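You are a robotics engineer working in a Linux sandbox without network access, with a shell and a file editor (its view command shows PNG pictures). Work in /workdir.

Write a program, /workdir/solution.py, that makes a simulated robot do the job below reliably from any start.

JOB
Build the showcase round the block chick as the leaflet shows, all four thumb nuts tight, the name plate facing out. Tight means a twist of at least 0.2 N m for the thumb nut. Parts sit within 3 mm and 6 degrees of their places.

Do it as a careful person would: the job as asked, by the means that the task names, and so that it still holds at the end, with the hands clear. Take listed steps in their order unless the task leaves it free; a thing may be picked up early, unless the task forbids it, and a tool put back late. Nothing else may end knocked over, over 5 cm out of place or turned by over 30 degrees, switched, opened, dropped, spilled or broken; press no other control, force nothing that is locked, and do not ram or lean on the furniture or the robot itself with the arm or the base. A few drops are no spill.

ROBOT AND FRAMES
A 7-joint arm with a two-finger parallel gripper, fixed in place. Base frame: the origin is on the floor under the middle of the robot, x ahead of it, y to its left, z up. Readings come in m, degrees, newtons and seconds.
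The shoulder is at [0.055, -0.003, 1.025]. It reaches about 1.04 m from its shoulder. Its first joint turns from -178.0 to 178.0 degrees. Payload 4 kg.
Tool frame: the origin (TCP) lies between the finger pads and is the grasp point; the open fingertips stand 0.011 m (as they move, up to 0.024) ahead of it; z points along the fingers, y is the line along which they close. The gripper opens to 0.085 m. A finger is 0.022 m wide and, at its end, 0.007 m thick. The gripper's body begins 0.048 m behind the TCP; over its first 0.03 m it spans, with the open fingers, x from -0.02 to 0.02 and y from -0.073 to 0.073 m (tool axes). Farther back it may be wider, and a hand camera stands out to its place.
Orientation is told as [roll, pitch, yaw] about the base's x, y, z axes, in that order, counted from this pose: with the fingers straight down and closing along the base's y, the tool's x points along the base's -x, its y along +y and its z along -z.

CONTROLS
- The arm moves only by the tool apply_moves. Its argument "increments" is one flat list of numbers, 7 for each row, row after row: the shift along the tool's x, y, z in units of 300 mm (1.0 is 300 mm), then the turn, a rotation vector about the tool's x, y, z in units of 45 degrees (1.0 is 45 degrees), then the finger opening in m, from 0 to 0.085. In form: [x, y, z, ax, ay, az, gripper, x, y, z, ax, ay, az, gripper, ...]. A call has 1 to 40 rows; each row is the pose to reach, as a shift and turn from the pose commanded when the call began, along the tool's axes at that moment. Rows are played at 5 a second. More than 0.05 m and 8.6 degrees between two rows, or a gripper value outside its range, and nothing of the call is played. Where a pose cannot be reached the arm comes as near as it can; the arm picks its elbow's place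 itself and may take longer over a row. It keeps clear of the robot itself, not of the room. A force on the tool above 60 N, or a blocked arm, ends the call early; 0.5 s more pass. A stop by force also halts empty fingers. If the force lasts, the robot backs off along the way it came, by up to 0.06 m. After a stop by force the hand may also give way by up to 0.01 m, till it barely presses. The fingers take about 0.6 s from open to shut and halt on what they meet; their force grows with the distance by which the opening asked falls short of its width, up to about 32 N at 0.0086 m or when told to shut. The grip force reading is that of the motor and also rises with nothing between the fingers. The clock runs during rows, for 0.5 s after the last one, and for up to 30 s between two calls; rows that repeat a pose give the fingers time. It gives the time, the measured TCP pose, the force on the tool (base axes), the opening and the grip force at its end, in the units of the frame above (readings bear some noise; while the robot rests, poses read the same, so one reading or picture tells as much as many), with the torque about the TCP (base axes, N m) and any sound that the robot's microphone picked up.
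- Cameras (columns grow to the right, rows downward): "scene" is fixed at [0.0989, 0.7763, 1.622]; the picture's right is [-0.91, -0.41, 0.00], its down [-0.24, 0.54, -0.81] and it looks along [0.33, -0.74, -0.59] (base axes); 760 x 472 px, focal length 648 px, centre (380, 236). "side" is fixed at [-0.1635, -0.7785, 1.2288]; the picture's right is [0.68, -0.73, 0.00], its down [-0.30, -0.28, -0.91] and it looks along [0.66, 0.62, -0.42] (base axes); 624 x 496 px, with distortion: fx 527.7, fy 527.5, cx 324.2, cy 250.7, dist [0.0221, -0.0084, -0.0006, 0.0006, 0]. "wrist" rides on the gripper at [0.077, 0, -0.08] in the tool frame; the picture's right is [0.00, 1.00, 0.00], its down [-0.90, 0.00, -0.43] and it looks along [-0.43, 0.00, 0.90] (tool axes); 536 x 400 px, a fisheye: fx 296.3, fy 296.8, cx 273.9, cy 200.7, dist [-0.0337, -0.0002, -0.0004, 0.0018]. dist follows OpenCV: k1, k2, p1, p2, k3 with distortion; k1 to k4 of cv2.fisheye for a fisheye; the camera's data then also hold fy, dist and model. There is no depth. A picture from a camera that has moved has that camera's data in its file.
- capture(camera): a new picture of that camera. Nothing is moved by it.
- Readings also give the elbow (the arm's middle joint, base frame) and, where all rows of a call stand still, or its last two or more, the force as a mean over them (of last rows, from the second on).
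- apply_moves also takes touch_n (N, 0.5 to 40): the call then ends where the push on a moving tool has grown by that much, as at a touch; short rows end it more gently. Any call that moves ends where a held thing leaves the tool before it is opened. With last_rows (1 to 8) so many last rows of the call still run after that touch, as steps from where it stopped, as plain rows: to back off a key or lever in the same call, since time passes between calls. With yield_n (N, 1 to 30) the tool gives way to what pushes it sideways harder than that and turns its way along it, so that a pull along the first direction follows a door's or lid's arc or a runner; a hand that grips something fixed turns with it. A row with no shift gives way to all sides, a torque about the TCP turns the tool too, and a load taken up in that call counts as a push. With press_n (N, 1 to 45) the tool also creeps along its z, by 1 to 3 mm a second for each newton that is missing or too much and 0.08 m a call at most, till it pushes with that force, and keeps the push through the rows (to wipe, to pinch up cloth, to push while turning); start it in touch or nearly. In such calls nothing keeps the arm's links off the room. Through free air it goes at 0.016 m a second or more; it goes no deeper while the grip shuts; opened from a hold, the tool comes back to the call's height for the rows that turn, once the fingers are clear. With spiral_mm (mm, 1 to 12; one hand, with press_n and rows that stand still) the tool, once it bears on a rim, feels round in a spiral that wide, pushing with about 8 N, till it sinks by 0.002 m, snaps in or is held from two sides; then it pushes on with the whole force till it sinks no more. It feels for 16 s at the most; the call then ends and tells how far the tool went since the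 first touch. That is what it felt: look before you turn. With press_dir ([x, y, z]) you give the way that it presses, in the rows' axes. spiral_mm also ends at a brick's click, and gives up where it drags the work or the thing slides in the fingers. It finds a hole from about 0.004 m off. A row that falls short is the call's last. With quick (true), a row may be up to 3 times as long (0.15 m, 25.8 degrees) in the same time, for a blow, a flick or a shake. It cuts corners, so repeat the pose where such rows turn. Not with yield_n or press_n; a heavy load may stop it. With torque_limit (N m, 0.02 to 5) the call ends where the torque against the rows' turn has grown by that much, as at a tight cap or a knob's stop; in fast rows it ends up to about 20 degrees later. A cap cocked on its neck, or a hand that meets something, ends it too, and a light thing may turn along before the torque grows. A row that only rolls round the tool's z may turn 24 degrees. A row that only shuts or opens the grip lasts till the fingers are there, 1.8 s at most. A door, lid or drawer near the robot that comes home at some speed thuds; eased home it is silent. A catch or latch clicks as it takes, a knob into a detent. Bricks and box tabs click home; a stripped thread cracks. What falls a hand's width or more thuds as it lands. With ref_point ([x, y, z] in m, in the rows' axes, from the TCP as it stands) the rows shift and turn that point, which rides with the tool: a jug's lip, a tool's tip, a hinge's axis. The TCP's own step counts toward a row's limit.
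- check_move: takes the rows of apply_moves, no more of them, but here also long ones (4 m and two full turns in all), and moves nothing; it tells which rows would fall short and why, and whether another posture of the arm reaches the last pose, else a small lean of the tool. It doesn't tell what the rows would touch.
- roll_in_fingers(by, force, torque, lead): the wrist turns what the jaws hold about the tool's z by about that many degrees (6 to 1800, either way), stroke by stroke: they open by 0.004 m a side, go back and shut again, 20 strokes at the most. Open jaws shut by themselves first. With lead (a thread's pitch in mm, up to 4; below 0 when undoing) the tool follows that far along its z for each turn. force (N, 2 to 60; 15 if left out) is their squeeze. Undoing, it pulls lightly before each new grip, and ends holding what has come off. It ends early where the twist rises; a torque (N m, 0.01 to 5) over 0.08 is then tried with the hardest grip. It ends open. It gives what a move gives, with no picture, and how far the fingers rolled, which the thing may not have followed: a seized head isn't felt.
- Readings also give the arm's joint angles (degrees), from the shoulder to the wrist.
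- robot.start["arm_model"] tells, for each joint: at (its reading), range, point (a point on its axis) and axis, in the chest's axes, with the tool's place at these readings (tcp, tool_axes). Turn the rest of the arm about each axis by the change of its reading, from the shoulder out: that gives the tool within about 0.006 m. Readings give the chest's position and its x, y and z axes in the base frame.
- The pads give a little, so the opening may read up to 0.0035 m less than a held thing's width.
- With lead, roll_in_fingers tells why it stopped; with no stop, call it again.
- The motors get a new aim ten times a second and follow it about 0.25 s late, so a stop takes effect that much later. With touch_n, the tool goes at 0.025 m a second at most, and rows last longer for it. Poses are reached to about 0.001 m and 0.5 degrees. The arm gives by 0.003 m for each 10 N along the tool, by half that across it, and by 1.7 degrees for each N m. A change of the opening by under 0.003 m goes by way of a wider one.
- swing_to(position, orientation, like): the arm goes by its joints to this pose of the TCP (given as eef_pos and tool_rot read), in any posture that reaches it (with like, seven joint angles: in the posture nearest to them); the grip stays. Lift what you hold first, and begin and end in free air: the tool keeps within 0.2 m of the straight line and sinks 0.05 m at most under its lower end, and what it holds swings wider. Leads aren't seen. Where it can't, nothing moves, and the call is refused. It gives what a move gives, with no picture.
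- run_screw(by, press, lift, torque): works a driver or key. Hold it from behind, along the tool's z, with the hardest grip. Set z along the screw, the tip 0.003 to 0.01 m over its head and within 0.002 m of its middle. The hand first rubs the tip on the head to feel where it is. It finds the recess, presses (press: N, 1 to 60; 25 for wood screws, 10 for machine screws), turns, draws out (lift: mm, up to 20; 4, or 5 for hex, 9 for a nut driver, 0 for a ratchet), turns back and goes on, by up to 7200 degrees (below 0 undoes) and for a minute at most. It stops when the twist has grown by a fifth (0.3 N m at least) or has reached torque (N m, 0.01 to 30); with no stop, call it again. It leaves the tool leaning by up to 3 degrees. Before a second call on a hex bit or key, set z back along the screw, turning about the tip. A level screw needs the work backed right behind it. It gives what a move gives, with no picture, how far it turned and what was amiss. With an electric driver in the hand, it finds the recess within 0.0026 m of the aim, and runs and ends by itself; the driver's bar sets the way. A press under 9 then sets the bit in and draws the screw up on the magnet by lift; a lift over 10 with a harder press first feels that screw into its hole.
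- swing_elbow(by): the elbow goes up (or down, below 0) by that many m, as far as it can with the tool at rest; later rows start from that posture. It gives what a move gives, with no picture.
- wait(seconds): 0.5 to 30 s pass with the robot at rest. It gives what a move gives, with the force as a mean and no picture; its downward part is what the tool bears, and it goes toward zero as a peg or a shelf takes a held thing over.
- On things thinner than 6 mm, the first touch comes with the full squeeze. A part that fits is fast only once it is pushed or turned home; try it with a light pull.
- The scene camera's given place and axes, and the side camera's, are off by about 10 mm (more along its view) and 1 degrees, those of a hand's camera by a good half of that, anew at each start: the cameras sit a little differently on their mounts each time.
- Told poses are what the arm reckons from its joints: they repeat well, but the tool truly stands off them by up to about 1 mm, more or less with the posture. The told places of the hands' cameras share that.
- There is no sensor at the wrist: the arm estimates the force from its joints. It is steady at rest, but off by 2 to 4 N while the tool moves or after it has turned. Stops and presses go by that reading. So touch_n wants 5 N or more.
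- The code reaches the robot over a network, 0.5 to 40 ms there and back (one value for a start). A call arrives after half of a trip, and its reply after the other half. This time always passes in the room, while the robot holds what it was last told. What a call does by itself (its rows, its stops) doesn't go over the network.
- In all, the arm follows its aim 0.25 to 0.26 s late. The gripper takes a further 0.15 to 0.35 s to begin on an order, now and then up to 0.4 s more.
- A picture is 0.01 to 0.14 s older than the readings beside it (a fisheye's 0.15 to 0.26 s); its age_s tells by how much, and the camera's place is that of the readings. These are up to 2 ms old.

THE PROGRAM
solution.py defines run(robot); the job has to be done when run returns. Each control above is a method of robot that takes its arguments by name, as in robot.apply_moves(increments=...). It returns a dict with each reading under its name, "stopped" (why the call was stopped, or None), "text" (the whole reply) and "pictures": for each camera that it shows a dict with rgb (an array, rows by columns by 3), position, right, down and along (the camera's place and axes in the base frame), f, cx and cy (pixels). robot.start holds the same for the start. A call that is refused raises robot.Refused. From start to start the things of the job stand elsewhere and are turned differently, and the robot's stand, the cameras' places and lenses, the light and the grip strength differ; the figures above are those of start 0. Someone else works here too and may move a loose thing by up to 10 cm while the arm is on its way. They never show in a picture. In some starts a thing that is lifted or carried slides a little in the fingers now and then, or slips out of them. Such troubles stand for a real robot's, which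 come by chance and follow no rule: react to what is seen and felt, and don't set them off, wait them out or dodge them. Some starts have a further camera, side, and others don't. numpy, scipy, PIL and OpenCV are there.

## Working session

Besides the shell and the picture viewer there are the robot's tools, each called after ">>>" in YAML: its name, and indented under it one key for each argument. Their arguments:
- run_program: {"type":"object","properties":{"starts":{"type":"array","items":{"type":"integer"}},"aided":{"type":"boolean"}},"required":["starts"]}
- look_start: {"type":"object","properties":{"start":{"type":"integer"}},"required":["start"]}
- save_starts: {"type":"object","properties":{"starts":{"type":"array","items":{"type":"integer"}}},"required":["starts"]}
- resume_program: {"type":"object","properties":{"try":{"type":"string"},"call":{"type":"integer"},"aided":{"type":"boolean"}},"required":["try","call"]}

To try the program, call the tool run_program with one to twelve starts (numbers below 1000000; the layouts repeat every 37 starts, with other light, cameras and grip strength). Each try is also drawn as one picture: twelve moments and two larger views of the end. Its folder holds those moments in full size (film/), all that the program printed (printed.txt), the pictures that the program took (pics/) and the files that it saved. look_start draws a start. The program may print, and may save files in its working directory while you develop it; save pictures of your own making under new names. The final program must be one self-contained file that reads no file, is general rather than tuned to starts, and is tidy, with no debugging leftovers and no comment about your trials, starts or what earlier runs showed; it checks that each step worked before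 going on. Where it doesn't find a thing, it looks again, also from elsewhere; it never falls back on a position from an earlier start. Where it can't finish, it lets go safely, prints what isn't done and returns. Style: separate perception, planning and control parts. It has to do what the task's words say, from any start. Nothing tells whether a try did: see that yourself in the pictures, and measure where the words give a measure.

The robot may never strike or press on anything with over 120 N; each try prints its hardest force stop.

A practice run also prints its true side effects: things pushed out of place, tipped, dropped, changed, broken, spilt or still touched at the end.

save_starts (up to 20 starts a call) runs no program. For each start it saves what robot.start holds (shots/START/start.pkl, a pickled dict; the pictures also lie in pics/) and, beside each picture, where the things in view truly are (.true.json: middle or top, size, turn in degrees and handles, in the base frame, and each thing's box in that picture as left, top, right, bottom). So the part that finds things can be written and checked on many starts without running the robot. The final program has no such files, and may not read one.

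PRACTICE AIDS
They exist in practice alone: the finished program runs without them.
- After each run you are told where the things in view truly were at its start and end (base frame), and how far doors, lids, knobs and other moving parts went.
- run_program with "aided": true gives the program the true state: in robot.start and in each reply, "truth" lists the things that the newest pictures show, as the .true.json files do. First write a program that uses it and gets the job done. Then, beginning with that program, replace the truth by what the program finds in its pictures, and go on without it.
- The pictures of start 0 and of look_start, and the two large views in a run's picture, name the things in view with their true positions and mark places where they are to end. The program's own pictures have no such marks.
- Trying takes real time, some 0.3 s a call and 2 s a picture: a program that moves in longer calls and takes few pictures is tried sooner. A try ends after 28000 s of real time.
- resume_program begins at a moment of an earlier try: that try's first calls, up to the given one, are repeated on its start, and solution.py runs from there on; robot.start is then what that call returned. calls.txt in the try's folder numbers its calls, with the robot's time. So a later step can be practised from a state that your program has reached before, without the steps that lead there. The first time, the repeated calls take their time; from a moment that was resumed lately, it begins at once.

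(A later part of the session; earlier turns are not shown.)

```bash
cd /workdir; cat src/60_job.py
```

```text
# ======================================================================== the job

# Where the camera looks in the tray's frame (m), the hand's heading against the tray, and its lean.
SURVEY = [(-0.24, 0, 0, 15), (0.08, -0.03, 0, -15), (0.3, 0, -10, 10), (0.3, -0.04, -90, 15), (0.1, -0.04, -90, 15),
          (-0.1, -0.04, -90, 10), (-0.3, -0.04, -90, 15), (-0.28, 0, -160, 5), (-0.04, 0, -180, -15), (0.2, 0, -180, 20)]
# Where a part that stands on the rim of its seat is tried next (mm).
PROBES = [(0, 0), (0, 0), (1.1, 0), (0, 1.1), (-1.1, 0), (0, -1.1), (1.3, 1.3), (-1.3, -1.3), (-1.3, 1.3), (1.3, -1.3)]
RACK_PROBES = [0, 0.8, -0.8, 1.6, -1.6, 2.4, -2.4]
TRIES = 8
THREAD_PITCH = 1.0 * MM
FULL_TURN = 2300  # enough to bring a nut down on the lid
STROKE = 276
JAMMED, FIRM_TWIST, TIGHT = 0.9, 0.4, 0.22  # N m
NUT_TRAVEL = 5.5 * MM


class Unfinished(Exception):
    """The job can't go on."""


class OffTheRod(Exception):
    """The fingers don't find the nut that was left on a rod."""


class Builder:
    def __init__(self, robot):
        self.robot, self.arm = robot, Arm(robot)
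        self.scene = Scene(rough_tray(robot.start["pictures"]["scene"]))
        self.planned, self.done = [], []
        self.lost, self.just_found, self.setbacks = [], None, 0

    def room(self, but=None):
        return Room(self.scene, self.scene.without(but))

    def spots(self, part):
        return spot_targets(Room(self.scene, self.scene.without(part) + self.planned), part)

    def look(self):
        return self.arm.look(self.scene.camera)

    # ---------------------------------------------------------------- finding things

    def view_from(self, target, heading, lean, height):
        arm, room = self.arm, self.room()
        with suppress(OutOfReach):
            arm.travel(room, room.over(viewpoint(target, heading, lean, height), arm.load), None if arm.part else WIDEST)
        return self.look()

    def views_round(self, target, height):
        heading, turn = yaw_of(self.arm.tool), -np.sign(self.arm.roll + 0.1)
        return (self.view_from(target, heading + turn * angle, lean, height) for angle, lean in ((0, 20), (45, -5), (90, 10)))

    def tour(self, shift=0.0):
        tray = self.scene.tray.pose
        stations = [(carry(tray, (u + shift, v + shift, 0)), yaw_of(tray) + heading, lean, 0.31) for u, v, heading, lean in SURVEY]
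        ends = [abs(roll_of(viewpoint(*stations[k])) - self.arm.roll) for k in (0, -1)]
        return [self.view_from(*station) for station in stations[::1 if ends[0] < ends[1] else -1]]

    def survey(self):
        scene = self.scene
        for shift in (0, 0.03, -0.03):
            views = self.tour(shift)
            if not scene.calibrated:
                scene.calibrate(views)
            if scene.calibrated:
                first_sight = not scene.parts
                scene.take_stock(views)
                if first_sight:
                    scene.recalibrate(views)
                if not scene.missing():
                    return scene.add_holders()
        raise Unfinished("not found: " + ", ".join(shape.name for shape in scene.missing()))

    def search(self, part):
        """Finds a part anew: round the place where it was last seen, then all over the tray."""
        scene = self.scene
        views = list(self.views_round(np.array([*part.position[:2], scene.tray.position[2]]), 0.33 if part.riders else 0.27))
        for shift in (0, 0.03, None):
            if scene.find_again(part, views):
                break
            if shift is None:
                raise Unfinished(f"the {part.shape.name} can't be found")
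            views = views[:3] + self.tour(shift)
        if part.fallen:
            scene.find_again(part, views + list(self.views_round(part.middle, 0.22)))
        self.just_found = part

    def seen_in(self, seat, shape):
        """The pose at which pictures show a part in its seat: from where the hand is, else from other sides."""
        scene, base_seen = self.scene, False
        for last in (False, True):
            for view in chain([self.look()], self.views_round(carry(scene.base.pose, seat.local[:3, 3]), 0.24)):
                base_seen |= scene.confirm(scene.base, view)
                place = scene.sight(shape, seat.local, view)
                if place is not None:
                    return place
            if base_seen or last:
                raise Setback("it isn't in its place")
            self.search(scene.base)

    # ---------------------------------------------------------------- taking and leaving a part

    def grasp(self, part, grasp, opening, settled=None):
        """Brings the fingers round the part, where a last picture shows it, and shuts them on it.

        settled: the grasp once the part has come round to the pads, if they meet it askew.
        """
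        arm, scene, width = self.arm, self.scene, GRIPS[part.shape].width
        if grasp is None:
            raise Setback("there is no room to grasp it")
        arm.travel(self.room(), stand_off(footing(scene, part) @ grasp), opening)
        view = self.look()
        if not scene.confirm(part, view) and part is not self.just_found:
            raise Setback("it isn't where it was")
        if part.shape is PLATE and lettering(part, view) < 0.08:
            scene.plate_back = -scene.plate_back
            raise Setback("its lettering isn't on this side")
        self.just_found, goal = None, footing(scene, part) @ grasp
        arm.move(backed(goal, STAND_OFF - 0.015))
        if not any(arm.feel(goal, 0.005, 8) or distance(arm.tool, goal) < 1.5 * MM for _ in range(2)):
            arm.move(backed(arm.command, STAND_OFF))
            raise Setback("something is in the fingers' way")
        arm.set_grip(0.0)
        if not max(width - 4 * MM, width / 2) < arm.opening < (opening if part.fallen else width + 3 * MM):
            arm.release(opening)
            raise Setback("the fingers didn't shut on it")
        miss = inverse(arm.tool) @ goal
        miss = pose(miss[:3, 3] * (1, 0, 1)) @ about("y", turn_between(arm.tool, goal)[1])
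        part.home = part.home if part.fallen else part.pose
        arm.hold(part, miss @ inverse(grasp if settled is None else settled))

    def placing(self, part, targets):
        return best_placing(self.room(part), GRIPS[part.shape], inverse(self.arm.in_hand), targets, self.arm.roll)

    def hover(self, targets):
        """Carries the held part over the best of the targets, and gives the pose at which it is to be left."""
        arm, part = self.arm, self.arm.part
        _, number, turn = self.placing(part, targets)
        place = part.home if turn is None else targets[number][0] @ turn
        for _ in range(3):
            arm.travel(self.room(part), raised(place, 0.045) @ inverse(arm.in_hand))
            before = part.pose
            if not arm.look_at_load(self.look()) or mismatch(part.shape, before, part.pose) < 6 * MM:
                break
        return place

    def set_down(self, targets=None):
        """Leaves the held part on a free spot; a pane, the lid and the name plate where they came from."""
        arm, part = self.arm, self.arm.part
        place = self.hover([] if part.shape in (PANE, LID, PLATE) else targets or self.spots(part))
        rack = HOLDERS[part.shape].height if part.shape in (PANE, PLATE) else np.inf
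        for probe in RACK_PROBES:
            if self.sink(place @ pose((0, probe * MM, 0)), -1.5 * MM, 3 * MM, 6, 4 * MM) < 0.6 * rack:
                arm.release(GRIPS[part.shape].released)
                part.pose, part.fallen = place, tilt_of(place) > 45
                return
            arm.move(raised(arm.command, 0.012))
        raise Setback("it doesn't go into the rack")

    def regrip(self, pane, target):
        """Stands the held pane on the mat, where slack fingers keep it upright, and takes it anew by the middle of its top."""
        arm, slack = self.arm, GRIPS[PANE].width + 5 * MM
        place = self.hover(self.spots(pane))
        spare = carry(place @ inverse(arm.in_hand), hand_corners(0, 0))[..., 2].min() - place[2, 3] - 3 * MM
        self.sink(place, -np.clip(spare, 1.5 * MM, 0.045), 3 * MM, 12, -np.inf)
        for _ in range(3):
            pane.pose = place
            grasp = best_grasp(self.room(pane), pane, target, arm.roll)[1]
            if grasp is None:
                raise Setback("there is no room to grasp it")
            if (place @ grasp)[:3, 1] @ arm.tool[:3, 1] < 0:
                grasp = about("z", 180) @ grasp
            arm.let_be()
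            arm.set_grip(slack)
            arrived = arm.play(way_to_top(place, arm.command, place @ grasp) + [place @ grasp])
            arm.set_grip(0.0)
            if not arrived or arm.opening < GRIPS[PANE].width / 2:
                arm.release(GRIPS[PANE].released)
                raise Setback("it got out from between the fingers")
            arm.hold(pane, inverse(arm.tool) @ place)
            before, place = place, see_between_fingers(pane, self.look(), self.scene.without(pane))
            arm.hold(pane, inverse(arm.tool) @ place)
            if distance(before, place) < 5 * MM:
                break

    def pick_up(self, part):
        """Pinches a fallen part where the fingers can get at it, and lifts it gently.

        Gives the places that it can be taken to: upright ones, or for a post or a nut that can't be stood up at once, others.
        """
        arm, spots = self.arm, self.spots(part)
        ways = [(spots, steepest) for steepest in (60, STEEPEST) if tilt_of(part.pose) < 140 or part.shape is not NUT]
        if part.shape is POST:
            ways.insert(2 if part.pinches else 1, (lying_targets(self.room(part), part), 120))
        if part.shape is NUT:
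            ways += [(lying_targets(self.room(part), part), 180), ([(turned_over(NUT, spot), 0) for spot, _ in spots], 180)]
        for targets, steepest in ways:
            plan = best_pinch(self.scene, part, targets, steepest)
            if plan:
                break
        else:
            raise Setback("it lies where the fingers can't get at it")
        part.pose, before, after, opening = plan
        part.pinches.append(part.pose @ before)
        inward = (part.middle - (part.pose @ before)[:3, 3]) * (1, 1, 0)
        self.grasp(part, before, opening, after)
        askew = np.linalg.norm(turn_between(before, after))
        arm.move(shifted(arm.command, 0.07 * UP + inward / np.linalg.norm(inward) * askew * 0.5 * MM), 0.007)
        return targets

    def relocate(self, part):
        if part.fallen:
            return self.set_down(self.pick_up(part))
        self.grasp(part, *best_grasp(self.room(part), part, self.spots(part), self.arm.roll)[1:])
        self.set_down()

    def fetch(self, part, seat):
        """Takes the part for its seat. A fallen one is first stood up, a small one that lies awkwardly moved to a free spot."""
        scene = self.scene
        target = [(scene.base.pose @ seat.local, seat.depth + 5 * MM)]
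        for _ in range(6):
            if part.fallen and part.shape is PANE:
                self.pick_up(part)
            if part.held:
                return self.regrip(part, target)
            if not part.fallen:
                cost, grasp, opening = best_grasp(self.room(part), part, target, self.arm.roll, plain=part.shape is NUT)
                steady = tilt_of(part.pose) < 4 and not scene.on_rim(part)
                if part.shape not in (NUT, BEARING, CHICK) or (steady and cost < 6):
                    return self.grasp(part, grasp, opening)
            self.relocate(part)
        raise Setback("there is no room to grasp it")

    # ---------------------------------------------------------------- putting a part in

    def aim(self, part, seat, turn):
        """Looks at the held part and at its seat from close by, and gives the seat's pose."""
        arm, scene, room = self.arm, self.scene, self.room(part)
        tool = raised(scene.base.pose @ seat.local @ turn, seat.depth + 0.04) @ inverse(arm.in_hand)
        if part.shape is not PLATE:
            tool = room.over(shifted(tool, carry(about("z", yaw_of(tool)), (0.03, 0, 0))), arm.load)
        arm.travel(room, tool)
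        view = self.look()
        if not arm.look_at_load(view) and self.setbacks < 2:
            raise Setback("it can't be made out in the fingers")
        slid = distance(arm.in_hand, arm.taken_as) > (2.5 if part.shape is NUT else 12) * MM
        if slid or np.linalg.norm(turn_between(arm.in_hand, arm.taken_as)) > 8:
            raise Setback("it has slid in the fingers")
        place = scene.locate(seat, view)
        if place is None:
            self.lost.append(scene.base)
            raise Setback("its seat isn't where it was")
        return place @ turn

    def sink(self, place, level, step, force, enough):
        """Lowers the held part towards a pose, to a level over it; gives the height that it reached.

        After a touch it pushes again, till it is down far enough or that gains nothing.
        """
        arm, part, up = self.arm, self.arm.part, place[:3, 2] if tilt_of(place) < 45 else UP

        def height():
            return (part.position - place[:3, 3]) @ up

        for push in range(6):
            before = height()
            levels = np.linspace(before, level, 2 + int(abs(before - level) / step))[1:]
            rows = [reaching(shifted(place, each * up) @ inverse(arm.in_hand), foot_of(arm.load)) for each in levels]
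            if arm.play(rows, touch_n=force) or height() < enough or (push and before - height() < MM):
                break
        return height()

    def lower(self, part, place, depth):
        """Lowers the held part into its seat; False if it stands on something or is turned in the fingers by that."""
        arm, home = self.arm, 30 * MM if part.shape in (POST, PANE) else min(8 * MM, 0.55 * depth)

        def turned():
            return part.shape in (POST, PANE, LID) and arm.load_has_turned(self.look(), self.scene.without(part))

        if part.shape in (POST, PANE):
            if self.sink(place, depth - 7 * MM, 2 * MM, 6, depth - 5 * MM) > depth - 4 * MM or turned():
                return False
            self.sink(place, -2 * MM, 4 * MM, 10, 3 * MM)
        elif self.sink(place, -2 * MM, 2 * MM, 6 if part.shape in (NUT, LID) else 8, min(2 * MM, home)) > home and part.shape is PLATE:
            arm.seek()
        return part.position[2] - place[2, 3] < home and not turned()

    def insert(self, part, seat):
        """Puts the held part into its seat, trying round about where it doesn't go in at once."""
        arm = self.arm
        turn = self.placing(part, [(self.scene.base.pose @ seat.local, seat.depth + 5 * MM)])[2]
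        if turn is None:
            raise Setback("it can't be put in as it is held")
        for probe in PROBES:
            place = self.aim(part, seat, turn) @ pose((*np.multiply(probe, MM), 0))
            margin = 26 * MM if part.shape is PANE else 8 * MM
            entry = reaching(place @ pose((seat.depth + margin) * UP) @ inverse(arm.in_hand), foot_of(arm.load))
            arm.travel(self.room(part), entry)
            if self.lower(part, place, seat.depth):
                return
            if part.shape is NUT:
                self.turn_nut(part, -20, 0)  # frees a thread that has caught
            arm.move(reaching(raised(arm.command, entry[2, 3] - arm.command[2, 3]), foot_of(arm.load)), 0.01)
        raise Setback("it doesn't go in")

    # ---------------------------------------------------------------- the nuts

    def turn_nut(self, nut, angle, press):
        """Turns the held nut clockwise about its own axis, pressed down a little."""
        start = self.arm.command
        self.arm.play([raised(swung(start, -each, nut.position), -press - THREAD_PITCH * each / 360)
                       for each in np.linspace(0, angle, int(abs(angle) / 8) + 2)], torque_limit=JAMMED)

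    def run_down(self, place, turned):
        """Spins the nut down its rod with a light grip, in long strokes, and tightens it; False if it doesn't get tight."""
        arm, grip = self.arm, GRIPS[NUT]
        light, slack = grip.width - 5 * MM, grip.width + 8 * MM
        tool = raised(place, -THREAD_PITCH * turned / 360) @ grip.grasp(0, 3.5 * MM, 0, 0)
        tool = swung(tool, STROKE / 2 - roll_of(tool), place[:3, 3])
        arm.travel(self.room(), reaching(raised(tool, 0.015), np.zeros(3)), grip.released)
        if not any(arm.feel(tool, 0.005, 8) or distance(arm.tool, tool) < 2 * MM for _ in range(2)):
            raise OffTheRod
        arm.set_grip(light)
        while turned < 2 * FULL_TURN:
            if abs(arm.opening - grip.width) > 3 * MM:
                raise OffTheRod
            stroke = min(STROKE, FULL_TURN + 20 - turned) if turned < FULL_TURN else STROKE
            free = arm.spin(stroke, torque_limit=JAMMED)
            turned += stroke
            if turned >= FULL_TURN or not free:
                arm.spin(min(-1, arm.roll - 90), regrip=slack)
                if self.tighten(slack):
                    return True
            arm.grip = light
            arm.spin(min(-1, arm.roll - STROKE / 2), THREAD_PITCH * stroke / 360 * (turned < FULL_TURN), regrip=slack)
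        return False

    def tighten(self, slack):
        """Twists the nut till several strokes have met enough torque. They are short, as the reading drifts in long ones."""
        stops = 0
        self.arm.twist(36, slack, FIRM_TWIST)
        for stroke in range(12):
            stops += self.arm.twist(12, slack, TIGHT)
            if stops == 4 or (stroke == 5 and not stops):
                break
        return stops == 4

    def screw(self, place, turned):
        try:
            return self.run_down(place, turned)
        finally:
            self.arm.release(GRIPS[NUT].released)

    # ---------------------------------------------------------------- the steps

    def persist(self, part, action):
        """Tries an action on a part till it works. After a setback it sets down what it can, and looks for what is lost."""
        for self.setbacks in range(TRIES):
            try:
                if self.arm.part and self.arm.part.shape is not PANE:
                    self.set_down()
                while self.lost:
                    if not self.lost[-1].held:
                        self.search(self.lost[-1])
                    self.lost.pop()
                return action()
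            except (Setback, self.robot.Refused) as setback:
                print(f"{part.shape.name}: {setback}; trying again")
                if part in self.scene.parts and part not in self.lost:
                    self.lost.insert(0, part)
        raise Unfinished(f"the {part.shape.name} went wrong {TRIES} times")

    def make_room(self):
        """Slides the base to where all of the job is in reach, after moving small parts that would be in the way."""
        scene = self.scene
        place, in_the_way = best_base_place(scene)
        case = finished_case(place)
        for nut in scene.all(NUT):
            room = Room(scene, [scene.tray, *scene.holders, *scene.all(PLATE), *case])
            later = 0 if nut in in_the_way else best_grasp(room, nut, spot_targets(room, nut), 0)[0]
            if later > 5 and best_grasp(self.room(nut), nut, self.spots(nut), 0)[0] < later - 2:
                in_the_way.append(nut)
        self.planned = case[:1]
        for part in in_the_way:
            self.persist(part, lambda: self.relocate(part))
        self.planned, origin = [], scene.base.pose
        if distance(place, origin) > 5 * MM:
            self.persist(scene.base, lambda: self.slide_base(origin, place))

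    def slide_base(self, origin, place):
        """Slides the base by its pin, unless it is no longer where the move was planned from."""
        base, arm, grip = self.scene.base, self.arm, GRIPS[BASE]
        if distance(base.pose, origin) > 5 * MM:
            return
        room, grasps = self.room(base), [grip.grasp(heading, *grip.styles[0][2:]) for heading in grip.headings]
        costs = [room.cost(base.pose @ grasp, 0.03, grip.width, NOTHING) + abs(roll_of(base.pose @ grasp) - arm.roll) / 300
                 for grasp in grasps]
        self.grasp(base, grasps[np.argmin(costs)], 0.03)
        arm.feel(shifted(arm.command, (place[:3, 3] - base.position) * (1, 1, 0)), 0.004, 20)
        arm.release(0.04)
        self.search(base)

    def mount(self, part, seat):
        """Takes a part to its seat, leaves it there, and sees that it is in."""
        arm, scene, turned = self.arm, self.scene, 0
        self.fetch(part, seat)
        try:
            self.insert(part, seat)
            if part.shape is NUT:
                turned = np.clip(arm.roll + STROKE / 2, 120, STROKE)
                self.turn_nut(part, turned, MM)
        except Slip:
            if np.linalg.norm((scene.base.pose @ seat.local)[:2, 3] - part.position[:2]) > 0.04:
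                raise
        arm.release(GRIPS[part.shape].released)
        place = self.seen_in(seat, part.shape)
        scene.parts.remove(part)
        scene.base.riders.append((part.shape, raised(seat.local, -NUT_TRAVEL if part.shape is NUT else 0)))
        return place, turned

    def fill(self, seat, part):
        """Mounts the part, and screws it down if it is a nut; False if that doesn't get tight."""
        for _ in range(3):
            place, turned = self.persist(part, lambda: self.mount(part, seat))
            with suppress(OffTheRod):
                return part.shape is not NUT or self.persist(part, lambda: self.screw(place, turned))
            print("nut: it isn't on its rod; trying again")
            self.scene.base.riders.pop()
            self.scene.parts.append(part)
            self.lost.append(part)
        raise Unfinished("a nut doesn't stay on its rod")

    def build(self):
        self.survey()
        self.make_room()
        for shape, seats in LEAFLET:
            for seat in sorted(seats, key=lambda seat: -np.linalg.norm(carry(self.scene.base.pose, seat.local[:3, 3]) - SHOULDER)):
                part = min(self.scene.all(shape), key=lambda part: np.linalg.norm(part.position - SHOULDER))
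                if self.fill(seat, part):
                    self.done.append(seat)

    def withdraw(self):
        """Sets a part that is still held down, and takes the hand clear of the work."""
        arm = self.arm
        if arm.part:
            self.set_down()
        arm.move(reaching(raised(self.room().over(arm.command), 0.06), np.zeros(3)))


def run(robot):
    builder = Builder(robot)
    try:
        builder.build()
    except (Unfinished, Setback, robot.Refused) as trouble:
        print(f"Stopped: {trouble}.")
    try:
        builder.withdraw()
    except (Setback, robot.Refused) as trouble:
        print(f"The hand couldn't withdraw: {trouble}.")
    undone = [shape.name for shape, seats in LEAFLET for seat in seats if seat not in builder.done]
    print(f"Not in place or not tight: {', '.join(undone)}." if undone else "The showcase is built.")
```

```bash
cd /workdir; cat src/10_geometry.py src/30_perception.py
```

```text
"""Builds the showcase round the block chick.

Sections: geometry, models of the parts and the hand, perception, planning, control, and the job.
Poses are 4 x 4 matrices in the base frame, in metres; angles are in degrees.
"""
from contextlib import suppress
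from functools import lru_cache
from itertools import chain

import cv2
import numpy as np
from scipy.ndimage import gaussian_filter
from scipy.spatial import cKDTree
from scipy.spatial.transform import Rotation

MM = 0.001
UP = np.array([0.0, 0.0, 1.0])
RANDOM = np.random.default_rng(0)


# ======================================================================== geometry

def pose(position=(0, 0, 0), axes=np.eye(3)):
    result = np.eye(4)
    result[:3, :3], result[:3, 3] = axes, position
    return result


def about(axis, angle):
    """The turn about the x, y or z axis, as a pose."""
    first, second = {"x": (1, 2), "y": (2, 0), "z": (0, 1)}[axis]
    cos, sin, result = np.cos(np.radians(angle)), np.sin(np.radians(angle)), np.eye(4)
    result[[first, first, second, second], [first, second, first, second]] = cos, -sin, sin, cos
    return result


def inverse(frame):
    return pose(-frame[:3, :3].T @ frame[:3, 3], frame[:3, :3].T)


def carry(frame, points):
    return np.asarray(points, float) @ frame[:3, :3].T + frame[:3, 3]


def shifted(frame, by):
    return pose(frame[:3, 3] + by, frame[:3, :3])


def raised(frame, by):
    return shifted(frame, by * UP)


def backed(frame, by):
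    return shifted(frame, -by * frame[:3, 2])


def yaw_of(frame):
    """The turn about the vertical, taken from the y axis, which a lean about that axis leaves alone."""
    return np.degrees(np.arctan2(-frame[0, 1], frame[1, 1]))


def tilt_of(frame):
    return np.degrees(np.arccos(np.clip(frame[2, 2], -1, 1)))


def upright(position, yaw=0.0):
    return pose(position) @ about("z", yaw)


def distance(first, second):
    return np.linalg.norm(first[:3, 3] - second[:3, 3])


def turn_between(first, second):
    """The rotation vector that takes the first pose to the second, in the axes of the first."""
    return Rotation.from_matrix(first[:3, :3].T @ second[:3, :3]).as_rotvec(degrees=True)


def blend(first, second, share):
    turn = Rotation.from_rotvec(share * turn_between(first, second), degrees=True).as_matrix()
    return pose(first[:3, 3] + share * (second[:3, 3] - first[:3, 3]), first[:3, :3] @ turn)


def pivoted(frame, turn, point):
    """The pose, turned in its own axes about a point of its own frame."""
    return frame @ pose(point) @ turn @ pose(-np.asarray(point))


def wrap(angle):
    return (angle + 180) % 360 - 180


def ramp(value, zero, one):
    return np.clip((value - zero) / (one - zero), 0, 1)


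# ======================================================================== perception

MAT_COLOUR = np.array([84.0, 106.0, 132.0])
NOMINAL_MAT_HEIGHT = 0.75

# Expected errors of a pose: its shift along (m) and its turn about (degrees) the three axes.
FLAT = (0.01, 0.01, 1e-5, 1e-3, 1e-3, 10)
LOOSE = (0.01, 0.01, 0.005, 15, 15, 15)
NEARLY_FLAT = (0.01, 0.01, 0.001, 0.7, 0.7, 10)
IN_RACK = (0.003, 0.003, 3e-4, 1, 1, 0.5)
ON_EDGE = (0.003, 5e-4, 3e-4, 0.5, 0.05, 0.5)
ON_BASE = (1e-3, 1e-3, 1e-5, 1e-3, 1e-3, 1)
# The same for a held part, along the tool's axes.
FIRM = (1e-3, 2e-4, 3e-4, 0.2, 0.3, 0.5)
SLID = (1.5e-3, 2e-4, 4e-3, 0.3, 2, 0.7)
HANGING = (2e-3, 1e-3, 4e-3, 2, 5, 1)


class Part:
    """A thing at a pose. riders: the shapes that are mounted on it, each with its pose in the part's frame."""

    def __init__(self, shape, place, riders=(), held=False, fallen=False):
        self.shape, self.pose, self.riders, self.held, self.fallen = shape, place, list(riders), held, fallen
        self.quality, self.edges_seen = 0.0, 0
        self.home, self.pinches = place, []  # where it last stood, and the tool poses that were tried on it after a fall

    def at(self, place):
        return Part(self.shape, place, self.riders, self.held, self.fallen)

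    @property
    def edges(self):
        return self.shape.held_edges if self.held else self.shape.fallen_edges if self.fallen else self.shape.edges

    @property
    def members(self):
        return [self, *(Part(shape, self.pose @ local) for shape, local in self.riders)]

    @property
    def position(self):
        return self.pose[:3, 3]

    @property
    def middle(self):
        return carry(self.pose, self.shape.height / 2 * UP)

    @property
    def recognised(self):
        return self.quality >= (0.42 if self.riders else self.shape.agreement)

    def merit(self, edges_due):
        """The share of its edges that were found, less where the pose hides some that ought to show."""
        return self.quality * min(1, self.edges_seen / max(1, edges_due))


class Camera:
    """What all pictures of the wrist camera share: the error of its mount and its colour balance."""

    def __init__(self):
        self.mount = np.eye(4)
        self.gains = np.ones(3, np.float32)

    def balance(self, views):
        """Sets the gains by the mat, which is the bluest large thing in the pictures."""
        pixels, blue = (np.array(values) for values in zip(*((view.rgb, blueness(view.rgb)) for view in views)))
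        self.gains = np.float32(MAT_COLOUR / np.median(pixels[blue > np.percentile(blue, 88) - 0.04], 0))
        for view in views:
            view.develop()


class View:
    """A picture of the wrist camera, a fisheye."""

    def __init__(self, picture, camera, opening):
        self.camera, self.rgb = camera, picture["rgb"]
        left, _, right = np.linalg.svd(np.array([picture["right"], picture["down"], picture["along"]], float).T)
        self.told = pose(picture["position"], left @ right)
        self.focal = np.array([picture["f"], picture.get("fy", picture["f"])])
        self.centre = np.array([picture["cx"], picture["cy"]])
        self.distortion = np.array(picture["dist"])
        self.opening = opening
        self.develop()

    @property
    def frame(self):
        return self.told @ self.camera.mount

    def develop(self):
        rgb = np.float32(self.rgb) * self.camera.gains
        self.image = np.dstack([rgb, 400 * (rgb[..., 1] - rgb[..., 2]) / (rgb.sum(2) + 60)])
        self.colours = {}
        self.free = self.clear_of_fingers()

    def clear_of_fingers(self):
        free = np.zeros(self.rgb.shape[:2], np.uint8)
        cv2.circle(free[:-6], tuple(int(c) for c in self.centre), 295, 1, -1)
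        axes = np.array([[0, 1, 0], np.cross(CAMERA_AXIS, [0, 1, 0]), CAMERA_AXIS]).T
        tool = self.told @ inverse(pose(CAMERA_PLACE, axes))
        for corners in hand_corners(self.opening, self.opening)[:4].reshape(-1, 8, 3):
            cv2.fillConvexPoly(free, cv2.convexHull(self.project(carry(tool, corners)).astype(np.int32)), 0)
        return cv2.erode(free, np.ones((7, 7)), borderValue=0).astype(np.float32)

    def project(self, points):
        local = carry(inverse(self.frame), points)
        radius = np.hypot(local[..., 0], local[..., 1]) + 1e-12
        angle = np.arctan2(radius, local[..., 2])
        bent = angle * np.polyval([*self.distortion[::-1], 1], np.minimum(angle, 1.3) ** 2)
        return self.centre + self.focal * local[..., :2] * (bent / radius)[..., None]

    def colour(self, name):
        """How well each pixel has the named colour, from 0 to 1."""
        if name not in self.colours:
            red, green, blue, _ = cv2.split(cv2.GaussianBlur(self.image, (0, 0), 0.6))
            total = red + green + blue + 20
            redness, yellowness = (red - green) / total, (green - blue) / total
            grey = ramp(np.hypot(redness + 0.007, yellowness), 0.04, 0.02)
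            self.colours[name] = {
                "blue": lambda: ramp(yellowness, -0.025, -0.05) * ramp(redness, 0, -0.025),
                "dark": lambda: grey * ramp(total, 460, 380),
                "white": lambda: grey * ramp(total, 360, 440),
                "brown": lambda: ramp(abs(redness - 0.11), 0.07, 0.045) * ramp(abs(yellowness - 0.09), 0.07, 0.05),
                "gold": lambda: ramp(yellowness, 0.1, 0.14) * ramp(yellowness - redness, 0.03, 0.07),
                "red": lambda: ramp(redness - yellowness, 0.1, 0.2),
                "mint": lambda: ramp(redness, -0.01, -0.025) * ramp(yellowness, -0.03, -0.01) * ramp(total, 460, 580),
                "green": lambda: ramp(abs(redness + 0.095), 0.078, 0.05) * ramp(yellowness, -0.03, -0.005) * ramp(total, 250, 330),
            }[name]().astype(np.float32)
        return self.colours[name]


def blueness(rgb):
    red, green, blue = cv2.split(cv2.GaussianBlur(np.float32(rgb), (0, 0), 1))
    return (blue - red) / (red + green + blue + 30)


def sample(image, pixels, how=cv2.INTER_LINEAR):
    pixels = np.float32(pixels)
    if pixels.ndim == 2:
        return sample(image, pixels[None], how)[0]
    return cv2.remap(image, pixels[..., 0], pixels[..., 1], how)


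def pierced(solids, eye, points, beyond=False):
    """Which of the lines from the eye to the points (or on beyond them) pass through one of the solids."""
    way = (points - eye + 1e-9)[:, None]
    lower, upper = (solids[:, 0:6:2] - eye) / way, (solids[:, 1:6:2] - eye) / way
    enter, leave = np.minimum(lower, upper).max(2), np.maximum(lower, upper).min(2)
    offset = eye[:2] - (solids[:, 0:4:2] + solids[:, 1:4:2]) / 2
    square = np.sum(way[..., :2] ** 2, 2)
    nearest = -np.sum(way[..., :2] * offset, 2) / square
    spare = nearest ** 2 - (np.sum(offset ** 2, 1) - ((solids[:, 1] - solids[:, 0]) / 2) ** 2) / square
    half = np.where(solids[:, 6] > 0, np.sign(spare) * np.sqrt(abs(spare)), np.inf)
    enter, leave = np.maximum(enter, nearest - half), np.minimum(leave, nearest + half)
    return np.any((enter < leave) & (beyond | (enter < 1)), 1)


def unhidden(view, points, parts):
    eye = view.frame[:3, 3]
    shown = sample(view.free, view.project(points)) > 0.99
    for part in parts:
        if shown.any() and (part.held or not part.shape.clear):
            back = inverse(part.pose)
            shown[shown] = ~pierced(part.shape.solids, carry(back, eye), carry(back, points[shown]))
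    return shown


def visible_edges(view, part, others):
    edges, eye = part.edges, carry(inverse(part.pose), view.frame[:3, 3])
    sight = eye - edges[:, :3]
    first, second = (np.sum(sight * edges[:, k:k + 3], 1) / np.linalg.norm(sight, axis=1) for k in (3, 6))
    shows = (first * second < 0) | ((first > 0) & (edges[:, 13] > 0))
    edges = edges[shows & (np.hypot(first, second) > (0.05 if part.held else 0.25))]
    if len(edges) and part.shape.one_colour:
        edges = edges[~pierced(part.shape.solids, eye, edges[:, :3] + 1.5 * MM * (edges[:, 3:6] + edges[:, 6:9]), True)]
    if len(edges):
        sight = eye - edges[:, :3]
        lifted = edges[:, :3] + 1.5 * MM * sight / np.linalg.norm(sight, axis=1)[:, None] + 0.2 * MM * edges[:, 6:9]
        edges = edges[unhidden(view, carry(part.pose, lifted), {part, *others})]
    return edges


def measure_edges(view, part, others, reach):
    """Seeks the part's edges within reach pixels of where they are expected.

    Gives for each visible sample its point, the pixels that it moves across the edge for each metre
    along the base's axes, and how many pixels off the edge lies (nan where there is none).
    """
    edges = visible_edges(view, part, others)
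    if not len(edges):
        return np.zeros((0, 3)), np.zeros((0, 3)), np.zeros(0)
    points, axes = carry(part.pose, edges[:, :3]), part.pose[:3, :3]
    pixels = view.project(points)
    slopes = np.stack([view.project(points + 1e-5 * step) - pixels for step in np.eye(3)], 2) / 1e-5
    along = np.einsum("nij,nj->ni", slopes, np.cross(edges[:, 3:6], edges[:, 6:9]) @ axes.T)
    along /= np.linalg.norm(along, axis=1)[:, None] + 1e-9
    across = along[:, ::-1] * (-1, 1)
    across *= np.sign(np.einsum("ni,nij,nj->n", across, slopes, edges[:, 6:9] @ axes.T))[:, None]
    steps = np.arange(-reach - 1, reach + 1.01, 0.5)
    line = pixels[:, None] + steps[:, None] * across[:, None]
    profile = sum(sample(view.image, line + k * along[:, None], cv2.INTER_CUBIC) for k in (-1, 0, 1)) / 3
    change, mix, steps = profile[:, :-2] - profile[:, 2:], edges[:, 9:13], steps[1:-1]
    fall = np.where(mix.any(1)[:, None], np.einsum("nsc,nc->ns", change, mix), 0.6 * np.linalg.norm(change, axis=2))
    peaks = (fall[:, 1:-1] >= fall[:, :-2]) & (fall[:, 1:-1] >= fall[:, 2:])
    best = 1 + np.argmax(peaks * fall[:, 1:-1] * np.exp(-0.5 * (steps[1:-1] / reach) ** 2), 1)
    before, peak, after = (fall[np.arange(len(edges)), best + k] for k in (-1, 0, 1))
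    offsets = steps[best] + 0.25 * (before - after) / np.minimum(before - 2 * peak + after, -1e-6)
    found = (peak > 4) & (peak >= before) & (peak >= after)
    return points, np.einsum("ni,nij->nj", across, slopes), np.where(found, offsets, np.nan)


def marks_seen(part, views):
    """How well the part's marks show their colour, from 0 to 1."""
    if not part.shape.marks:
        return 0
    colour, points = part.shape.marks
    points = carry(part.pose, np.array(points) * MM)
    values = np.concatenate([sample(view.colour(colour), view.project(points))[unhidden(view, points, [part])] for view in views])
    return values.sum() / (len(values) + 1)


def lettering(plate, view):
    """The share of dark print on the front of the name plate."""
    x, z = np.meshgrid(np.arange(-26, 26, 0.5), np.arange(9, 24, 0.5))
    face = carry(plate.pose, np.stack([x, 0 * x - 2.3, z], -1) * MM)
    brightness = sample(view.image, view.project(face))[..., :2].sum(2)
    return np.mean(brightness < 0.82 * np.percentile(brightness, 75, axis=0))


def hole_shows(nut, view):
    """Whether the picture shows a dark hole on top of a nut, which then lies upside down."""
    x, y = np.meshgrid(*[np.arange(-10, 10.1, 0.5)] * 2)
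    top = carry(nut.pose, nut.shape.height / 2 * UP) + np.stack([x, y, 0 * x + 7], -1) * MM
    brightness = cv2.GaussianBlur(sample(view.image, view.project(top))[..., :2].sum(2), (0, 0), 1.5)
    filled = cv2.morphologyEx(brightness, cv2.MORPH_CLOSE, cv2.getStructuringElement(cv2.MORPH_ELLIPSE, (17, 17)))
    return np.min((brightness / (filled + 1))[np.hypot(x, y) < 4.5]) < 0.55


def twist(values):
    return pose(values[:3], Rotation.from_rotvec(values[3:6]).as_matrix())


def robust_solution(jacobian, offsets, weights, spread, so_far, scale):
    step = np.zeros(len(spread))
    for _ in range(5):
        weighted = jacobian.T * weights / (1 + ((offsets - jacobian @ step) / scale) ** 2)
        step = np.linalg.solve(weighted @ jacobian + np.diag(spread ** -2.0), weighted @ offsets - so_far / spread ** 2)
    return step


def fit(parts, views, others=(), errors=FLAT, reaches=(6, 4, 2.5, 2), axes=np.eye(3), calibrate=False):
    """Moves the parts till their edges agree with the pictures, and notes each one's share of edges found.

    errors hold along the given axes. With calibrate, the camera's mount and the parts' common height are fitted too.
    """
    to_radians = np.array([1, 1, 1, *np.radians([1, 1, 1])])
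    shared = np.array([0.005] * 3 + [0.01] * 3 + [0.02]) * (1 if calibrate else 1e-6)
    posture = np.array([5e-4] * 3 + [1e-3] * 3) * (1 if len(views) > 1 else 1e-4)
    spread = np.concatenate([np.tile(errors * to_radians, len(parts)), np.tile(posture, len(views)), shared])
    so_far, first_view = np.zeros(len(spread)), 6 * len(parts)
    for reach in reaches:
        rows, owners = [], []
        members = [(p, member) for p, part in enumerate(parts) for member in part.members]
        for p, member in members:
            for v, view in enumerate(views):
                points, slopes, offsets = measure_edges(view, member, [*(each for _, each in members), *others], reach)
                eye, eye_axes = view.frame[:3, 3], view.frame[:3, :3]
                row = np.zeros((len(points), len(spread) + 2))
                row[:, 6 * p:6 * p + 6] = np.hstack([slopes @ axes, np.cross(points - parts[p].position, slopes) @ axes])
                row[:, -9:-3] = -np.hstack([slopes @ eye_axes, np.cross(points - eye, slopes) @ eye_axes])
                row[:, first_view + 6 * v:first_view + 6 * v + 6] = row[:, -9:-3]
                row[:, -3], row[:, -2], row[:, -1] = slopes[:, 2], offsets, 4 * min(1, 25 / max(1, len(points)))
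                rows.append(row)
                owners += [p] * len(points)
        rows, owners = np.vstack(rows), np.array(owners)
        found = rows[np.isfinite(rows[:, -2])]
        step = robust_solution(found[:, :-2], found[:, -2], found[:, -1], spread, so_far, reach / 4)
        step_of_parts = step[:first_view].reshape(-1, 6)
        so_far[:first_view] += step[:first_view]
        so_far[-7:] += step[-7:]
        agree = np.nan_to_num(abs(rows[:, -2] - rows[:, :-2] @ step), nan=9) < 1
        for p, (part, values) in enumerate(zip(parts, step_of_parts)):
            turn = twist(np.concatenate([axes @ values[:3], axes @ values[3:]]))
            part.pose = pose(part.position + turn[:3, 3] + step[-1] * UP, turn[:3, :3] @ part.pose[:3, :3])
            part.edges_seen = np.sum(owners == p)
            part.quality = agree[owners == p].sum() / max(12, part.edges_seen)
        if calibrate:
            views[0].camera.mount = views[0].camera.mount @ twist(step[-7:-1])


class Map:
    """The table from above: the mean of what the pictures show at a given height over each cell."""

    def __init__(self, views, frame, half, cell=0.002):
        self.views, self.frame, self.cell = views, frame, cell
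        x, y = np.meshgrid(*(np.arange(-h, h, cell) for h in half))
        self.cells = carry(frame, np.stack([x, y, 0 * x], -1))
        self.layers = {}

    def layer(self, colour, height):
        if (colour, height) not in self.layers:
            points, total, weight = self.cells + height * MM * UP, 0, 1e-6
            for view in self.views:
                pixels = view.project(points)
                share = sample(view.free, pixels) / np.sum((points - view.frame[:3, 3]) ** 2, 2)
                total, weight = total + share * sample(view.colour(colour), pixels), weight + share
            self.layers[colour, height] = np.float32(total / weight)
        return self.layers[colour, height]

    def matches(self, shape, count, yaws=None):
        """The poses at which the shape's pattern fits best, with their scores, the best first."""
        half = int((shape.radius + 0.02) / self.cell)
        x, y = np.meshgrid(*[np.arange(-half, half + 1) * self.cell / MM] * 2)
        if yaws is None:
            yaws = np.arange(0, max(1, shape.repeat), np.clip(np.degrees(1.5 * self.cell / shape.radius), 2.5, 15))
        best, best_yaw = np.full(self.cells.shape[:2], -1.0), np.zeros(self.cells.shape[:2])
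        for yaw in yaws:
            cos, sin, score = np.cos(np.radians(yaw)), np.sin(np.radians(yaw)), 0
            for colour, height, weight, region in shape.pattern:
                kernel = np.float32(region(cos * x + sin * y, cos * y - sin * x))
                score = score + cv2.filter2D(self.layer(colour, height), -1, kernel * weight / kernel.sum(),
                                             borderType=cv2.BORDER_CONSTANT)
            best_yaw[score > best] = yaw
            best = np.maximum(best, score)
        found = []
        for _ in range(count):
            cell = np.unravel_index(best.argmax(), best.shape)
            found.append((best[cell], upright(self.cells[cell], yaw_of(self.frame) + best_yaw[cell])))
            best[np.linalg.norm(self.cells - self.cells[cell], axis=2) < 0.022] = -1
        return found


class Volume:
    """The space over the tray: how well the pictures agree that each cell lies in a patch of a shape's colour.

    What the known parts account for is left out.
    """

    CELL = 3 * MM

    def __init__(self, views, tray, shape, known):
        colour, width = shape.patches
        bounds = (-TRAY_HALF[0] - 70, TRAY_HALF[0] + 70), (-TRAY_HALF[1] - 70, TRAY_HALF[1] + 45), (-12, 140)
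        axes = [np.arange(low * MM, high * MM, self.CELL) for low, high in bounds]
        self.shape, self.origin = shape, tray @ pose([axis[0] for axis in axes])
        cells = carry(tray, np.stack(np.meshgrid(*axes, indexing="ij"), -1)).reshape(len(axes[0]), -1, 3)
        known = np.vstack([carry(part.pose, part.shape.fallen_edges[:, :3]) for part in known])
        total, weight = 0, 7
        for view in views:
            patches, free = cv2.morphologyEx(view.colour(colour), cv2.MORPH_TOPHAT, np.ones((width, width))), view.free.copy()
            for pixel in view.project(known).astype(int).tolist():
                cv2.circle(free, pixel, 7, 0, -1)
            pixels = view.project(cells)
            share = sample(free, pixels) / np.sum((cells - view.frame[:3, 3]) ** 2, 2)
            total, weight = total + share * sample(patches, pixels), weight + share
        self.values = np.float32(total / weight).reshape([len(axis) for axis in axes]) ** 2

    def score(self, values, edges, turns, middles):
        """How sharply the colour ends at the edges of the shape's upper faces, at each of the poses."""
        middle, axes = self.shape.height / 2 * UP, turns.as_matrix().transpose(0, 2, 1)
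        faces, outwards = np.vstack([edges[:, 3:6], edges[:, 6:9]]), np.vstack([edges[:, 6:9], edges[:, 3:6]])
        contrast = 0
        for sign, offset in ((1, -MM if self.shape.clear else -3 * MM), (-1, 7 * MM)):
            points = (np.tile(edges[:, :3], (2, 1)) - middle + offset * outwards) @ axes + middles[:, None]
            cells = np.moveaxis(np.int32(points / self.CELL + 0.5), -1, 0)
            contrast = contrast + sign * values.flat[np.ravel_multi_index(cells, values.shape, "clip")]
        weights = ramp(axes[..., 2] @ faces.T, *((-0.6, 0.3) if self.shape.clear else (0.2, 0.8)))
        lowest = np.min(axes[..., 2] @ (self.shape.corners - middle).T, 1) + middles[:, 2]
        return np.sum(weights * contrast, 1) / np.sqrt(weights.sum(1) + 1) * ramp(lowest, -0.01, 0) * ramp(lowest, 0.07, 0.04)

    def matches(self, count):
        """The poses that score best, by a random search that goes on from the best of each round."""
        shape, trials = self.shape, 30000
        edges, middle = RANDOM.permutation(shape.fallen_edges)[:64], shape.height / 2 * UP
        blurred = gaussian_filter(self.values, 1.2)
        odds = np.maximum(blurred - gaussian_filter(self.values, 4), 0).ravel().astype(float) ** 2 + 1e-12
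        cells = np.unravel_index(RANDOM.choice(odds.size, trials, p=odds / odds.sum()), blurred.shape)
        turns = Rotation.from_quat(RANDOM.normal(size=(trials, 4)))
        middles = np.transpose(cells) * self.CELL - turns.apply(RANDOM.choice(edges[:, :3], trials) - middle)
        for values, kept, stride in ((blurred, 3000, 10), (blurred, 1000, 5), (self.values, 300, 2.5)):
            scores = self.score(values, edges, turns, middles)
            best = np.argsort(-scores)[:kept]
            turns, middles, scores = turns[best], middles[best], scores[best]
            for _ in range(25):
                steps = RANDOM.normal(size=(kept, 6)) * stride * RANDOM.random((kept, 1))
                tried = Rotation.from_rotvec(1.5 * steps[:, 3:], degrees=True) * turns, middles + steps[:, :3] * MM
                gain = np.maximum(self.score(values, edges, *tried) - scores, 0)
                turns[gain > 0], middles[gain > 0], scores = tried[0][gain > 0], tried[1][gain > 0], scores + gain
        found = []
        for k in np.argsort(-scores):
            place = self.origin @ pose(middles[k], turns[k].as_matrix()) @ pose(-middle)
            if len(found) < count and all(mismatch(shape, place, other) > 10 * MM for other in found):
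                found.append(place)
        return found


def turned_over(shape, place):
    return pivoted(place, about("x", 180), shape.height / 2 * UP)


def mismatch(shape, first, second):
    """How far apart the corners of a shape are at two poses, whichever corner is taken for which."""
    return cKDTree(carry(first, shape.corners)).query(carry(second, shape.corners))[0].max()


def rough_tray(picture):
    """The tray's pose to within some centimetres: its mat is the bluest large thing in a fixed camera's picture."""
    x, y = np.meshgrid(*[np.arange(-1.1, 1.1, 0.005)] * 2)
    cells = np.stack([x, y, 0 * x + NOMINAL_MAT_HEIGHT], -1)
    local = (cells - picture["position"]) @ np.array([picture["right"], picture["down"], picture["along"]]).T
    pixels = local[..., :2] / np.maximum(local[..., 2:], 1e-3) * picture["f"] + (picture["cx"], picture["cy"])
    blue = blueness(picture["rgb"])
    mat = cells[sample(np.float32(blue > np.percentile(blue, 96) - 0.05), pixels) > 0.5]
    options = []
    for yaw in np.arange(0, 180, 1.5):
        turned = carry(about("z", -yaw), mat)
        counts = np.histogram2d(turned[:, 0], turned[:, 1], bins=320, range=[(-1.6, 1.6)] * 2)[0]
        size = (TRAY_HALF[1] // 5 - 1, TRAY_HALF[0] // 5)
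        cover = cv2.GaussianBlur(cv2.boxFilter(np.float32(counts), -1, size, normalize=False), (0, 0), 1.5)
        middle = np.array(np.unravel_index(cover.argmax(), cover.shape)) * 0.01 - 1.595
        options.append((cover.max(), about("z", yaw) @ pose((*middle, NOMINAL_MAT_HEIGHT))))
    tray = max(options, key=lambda option: option[0])[1]
    return tray if tray[:2, 1] @ tray[:2, 3] > 0 else tray @ about("z", 180)
```

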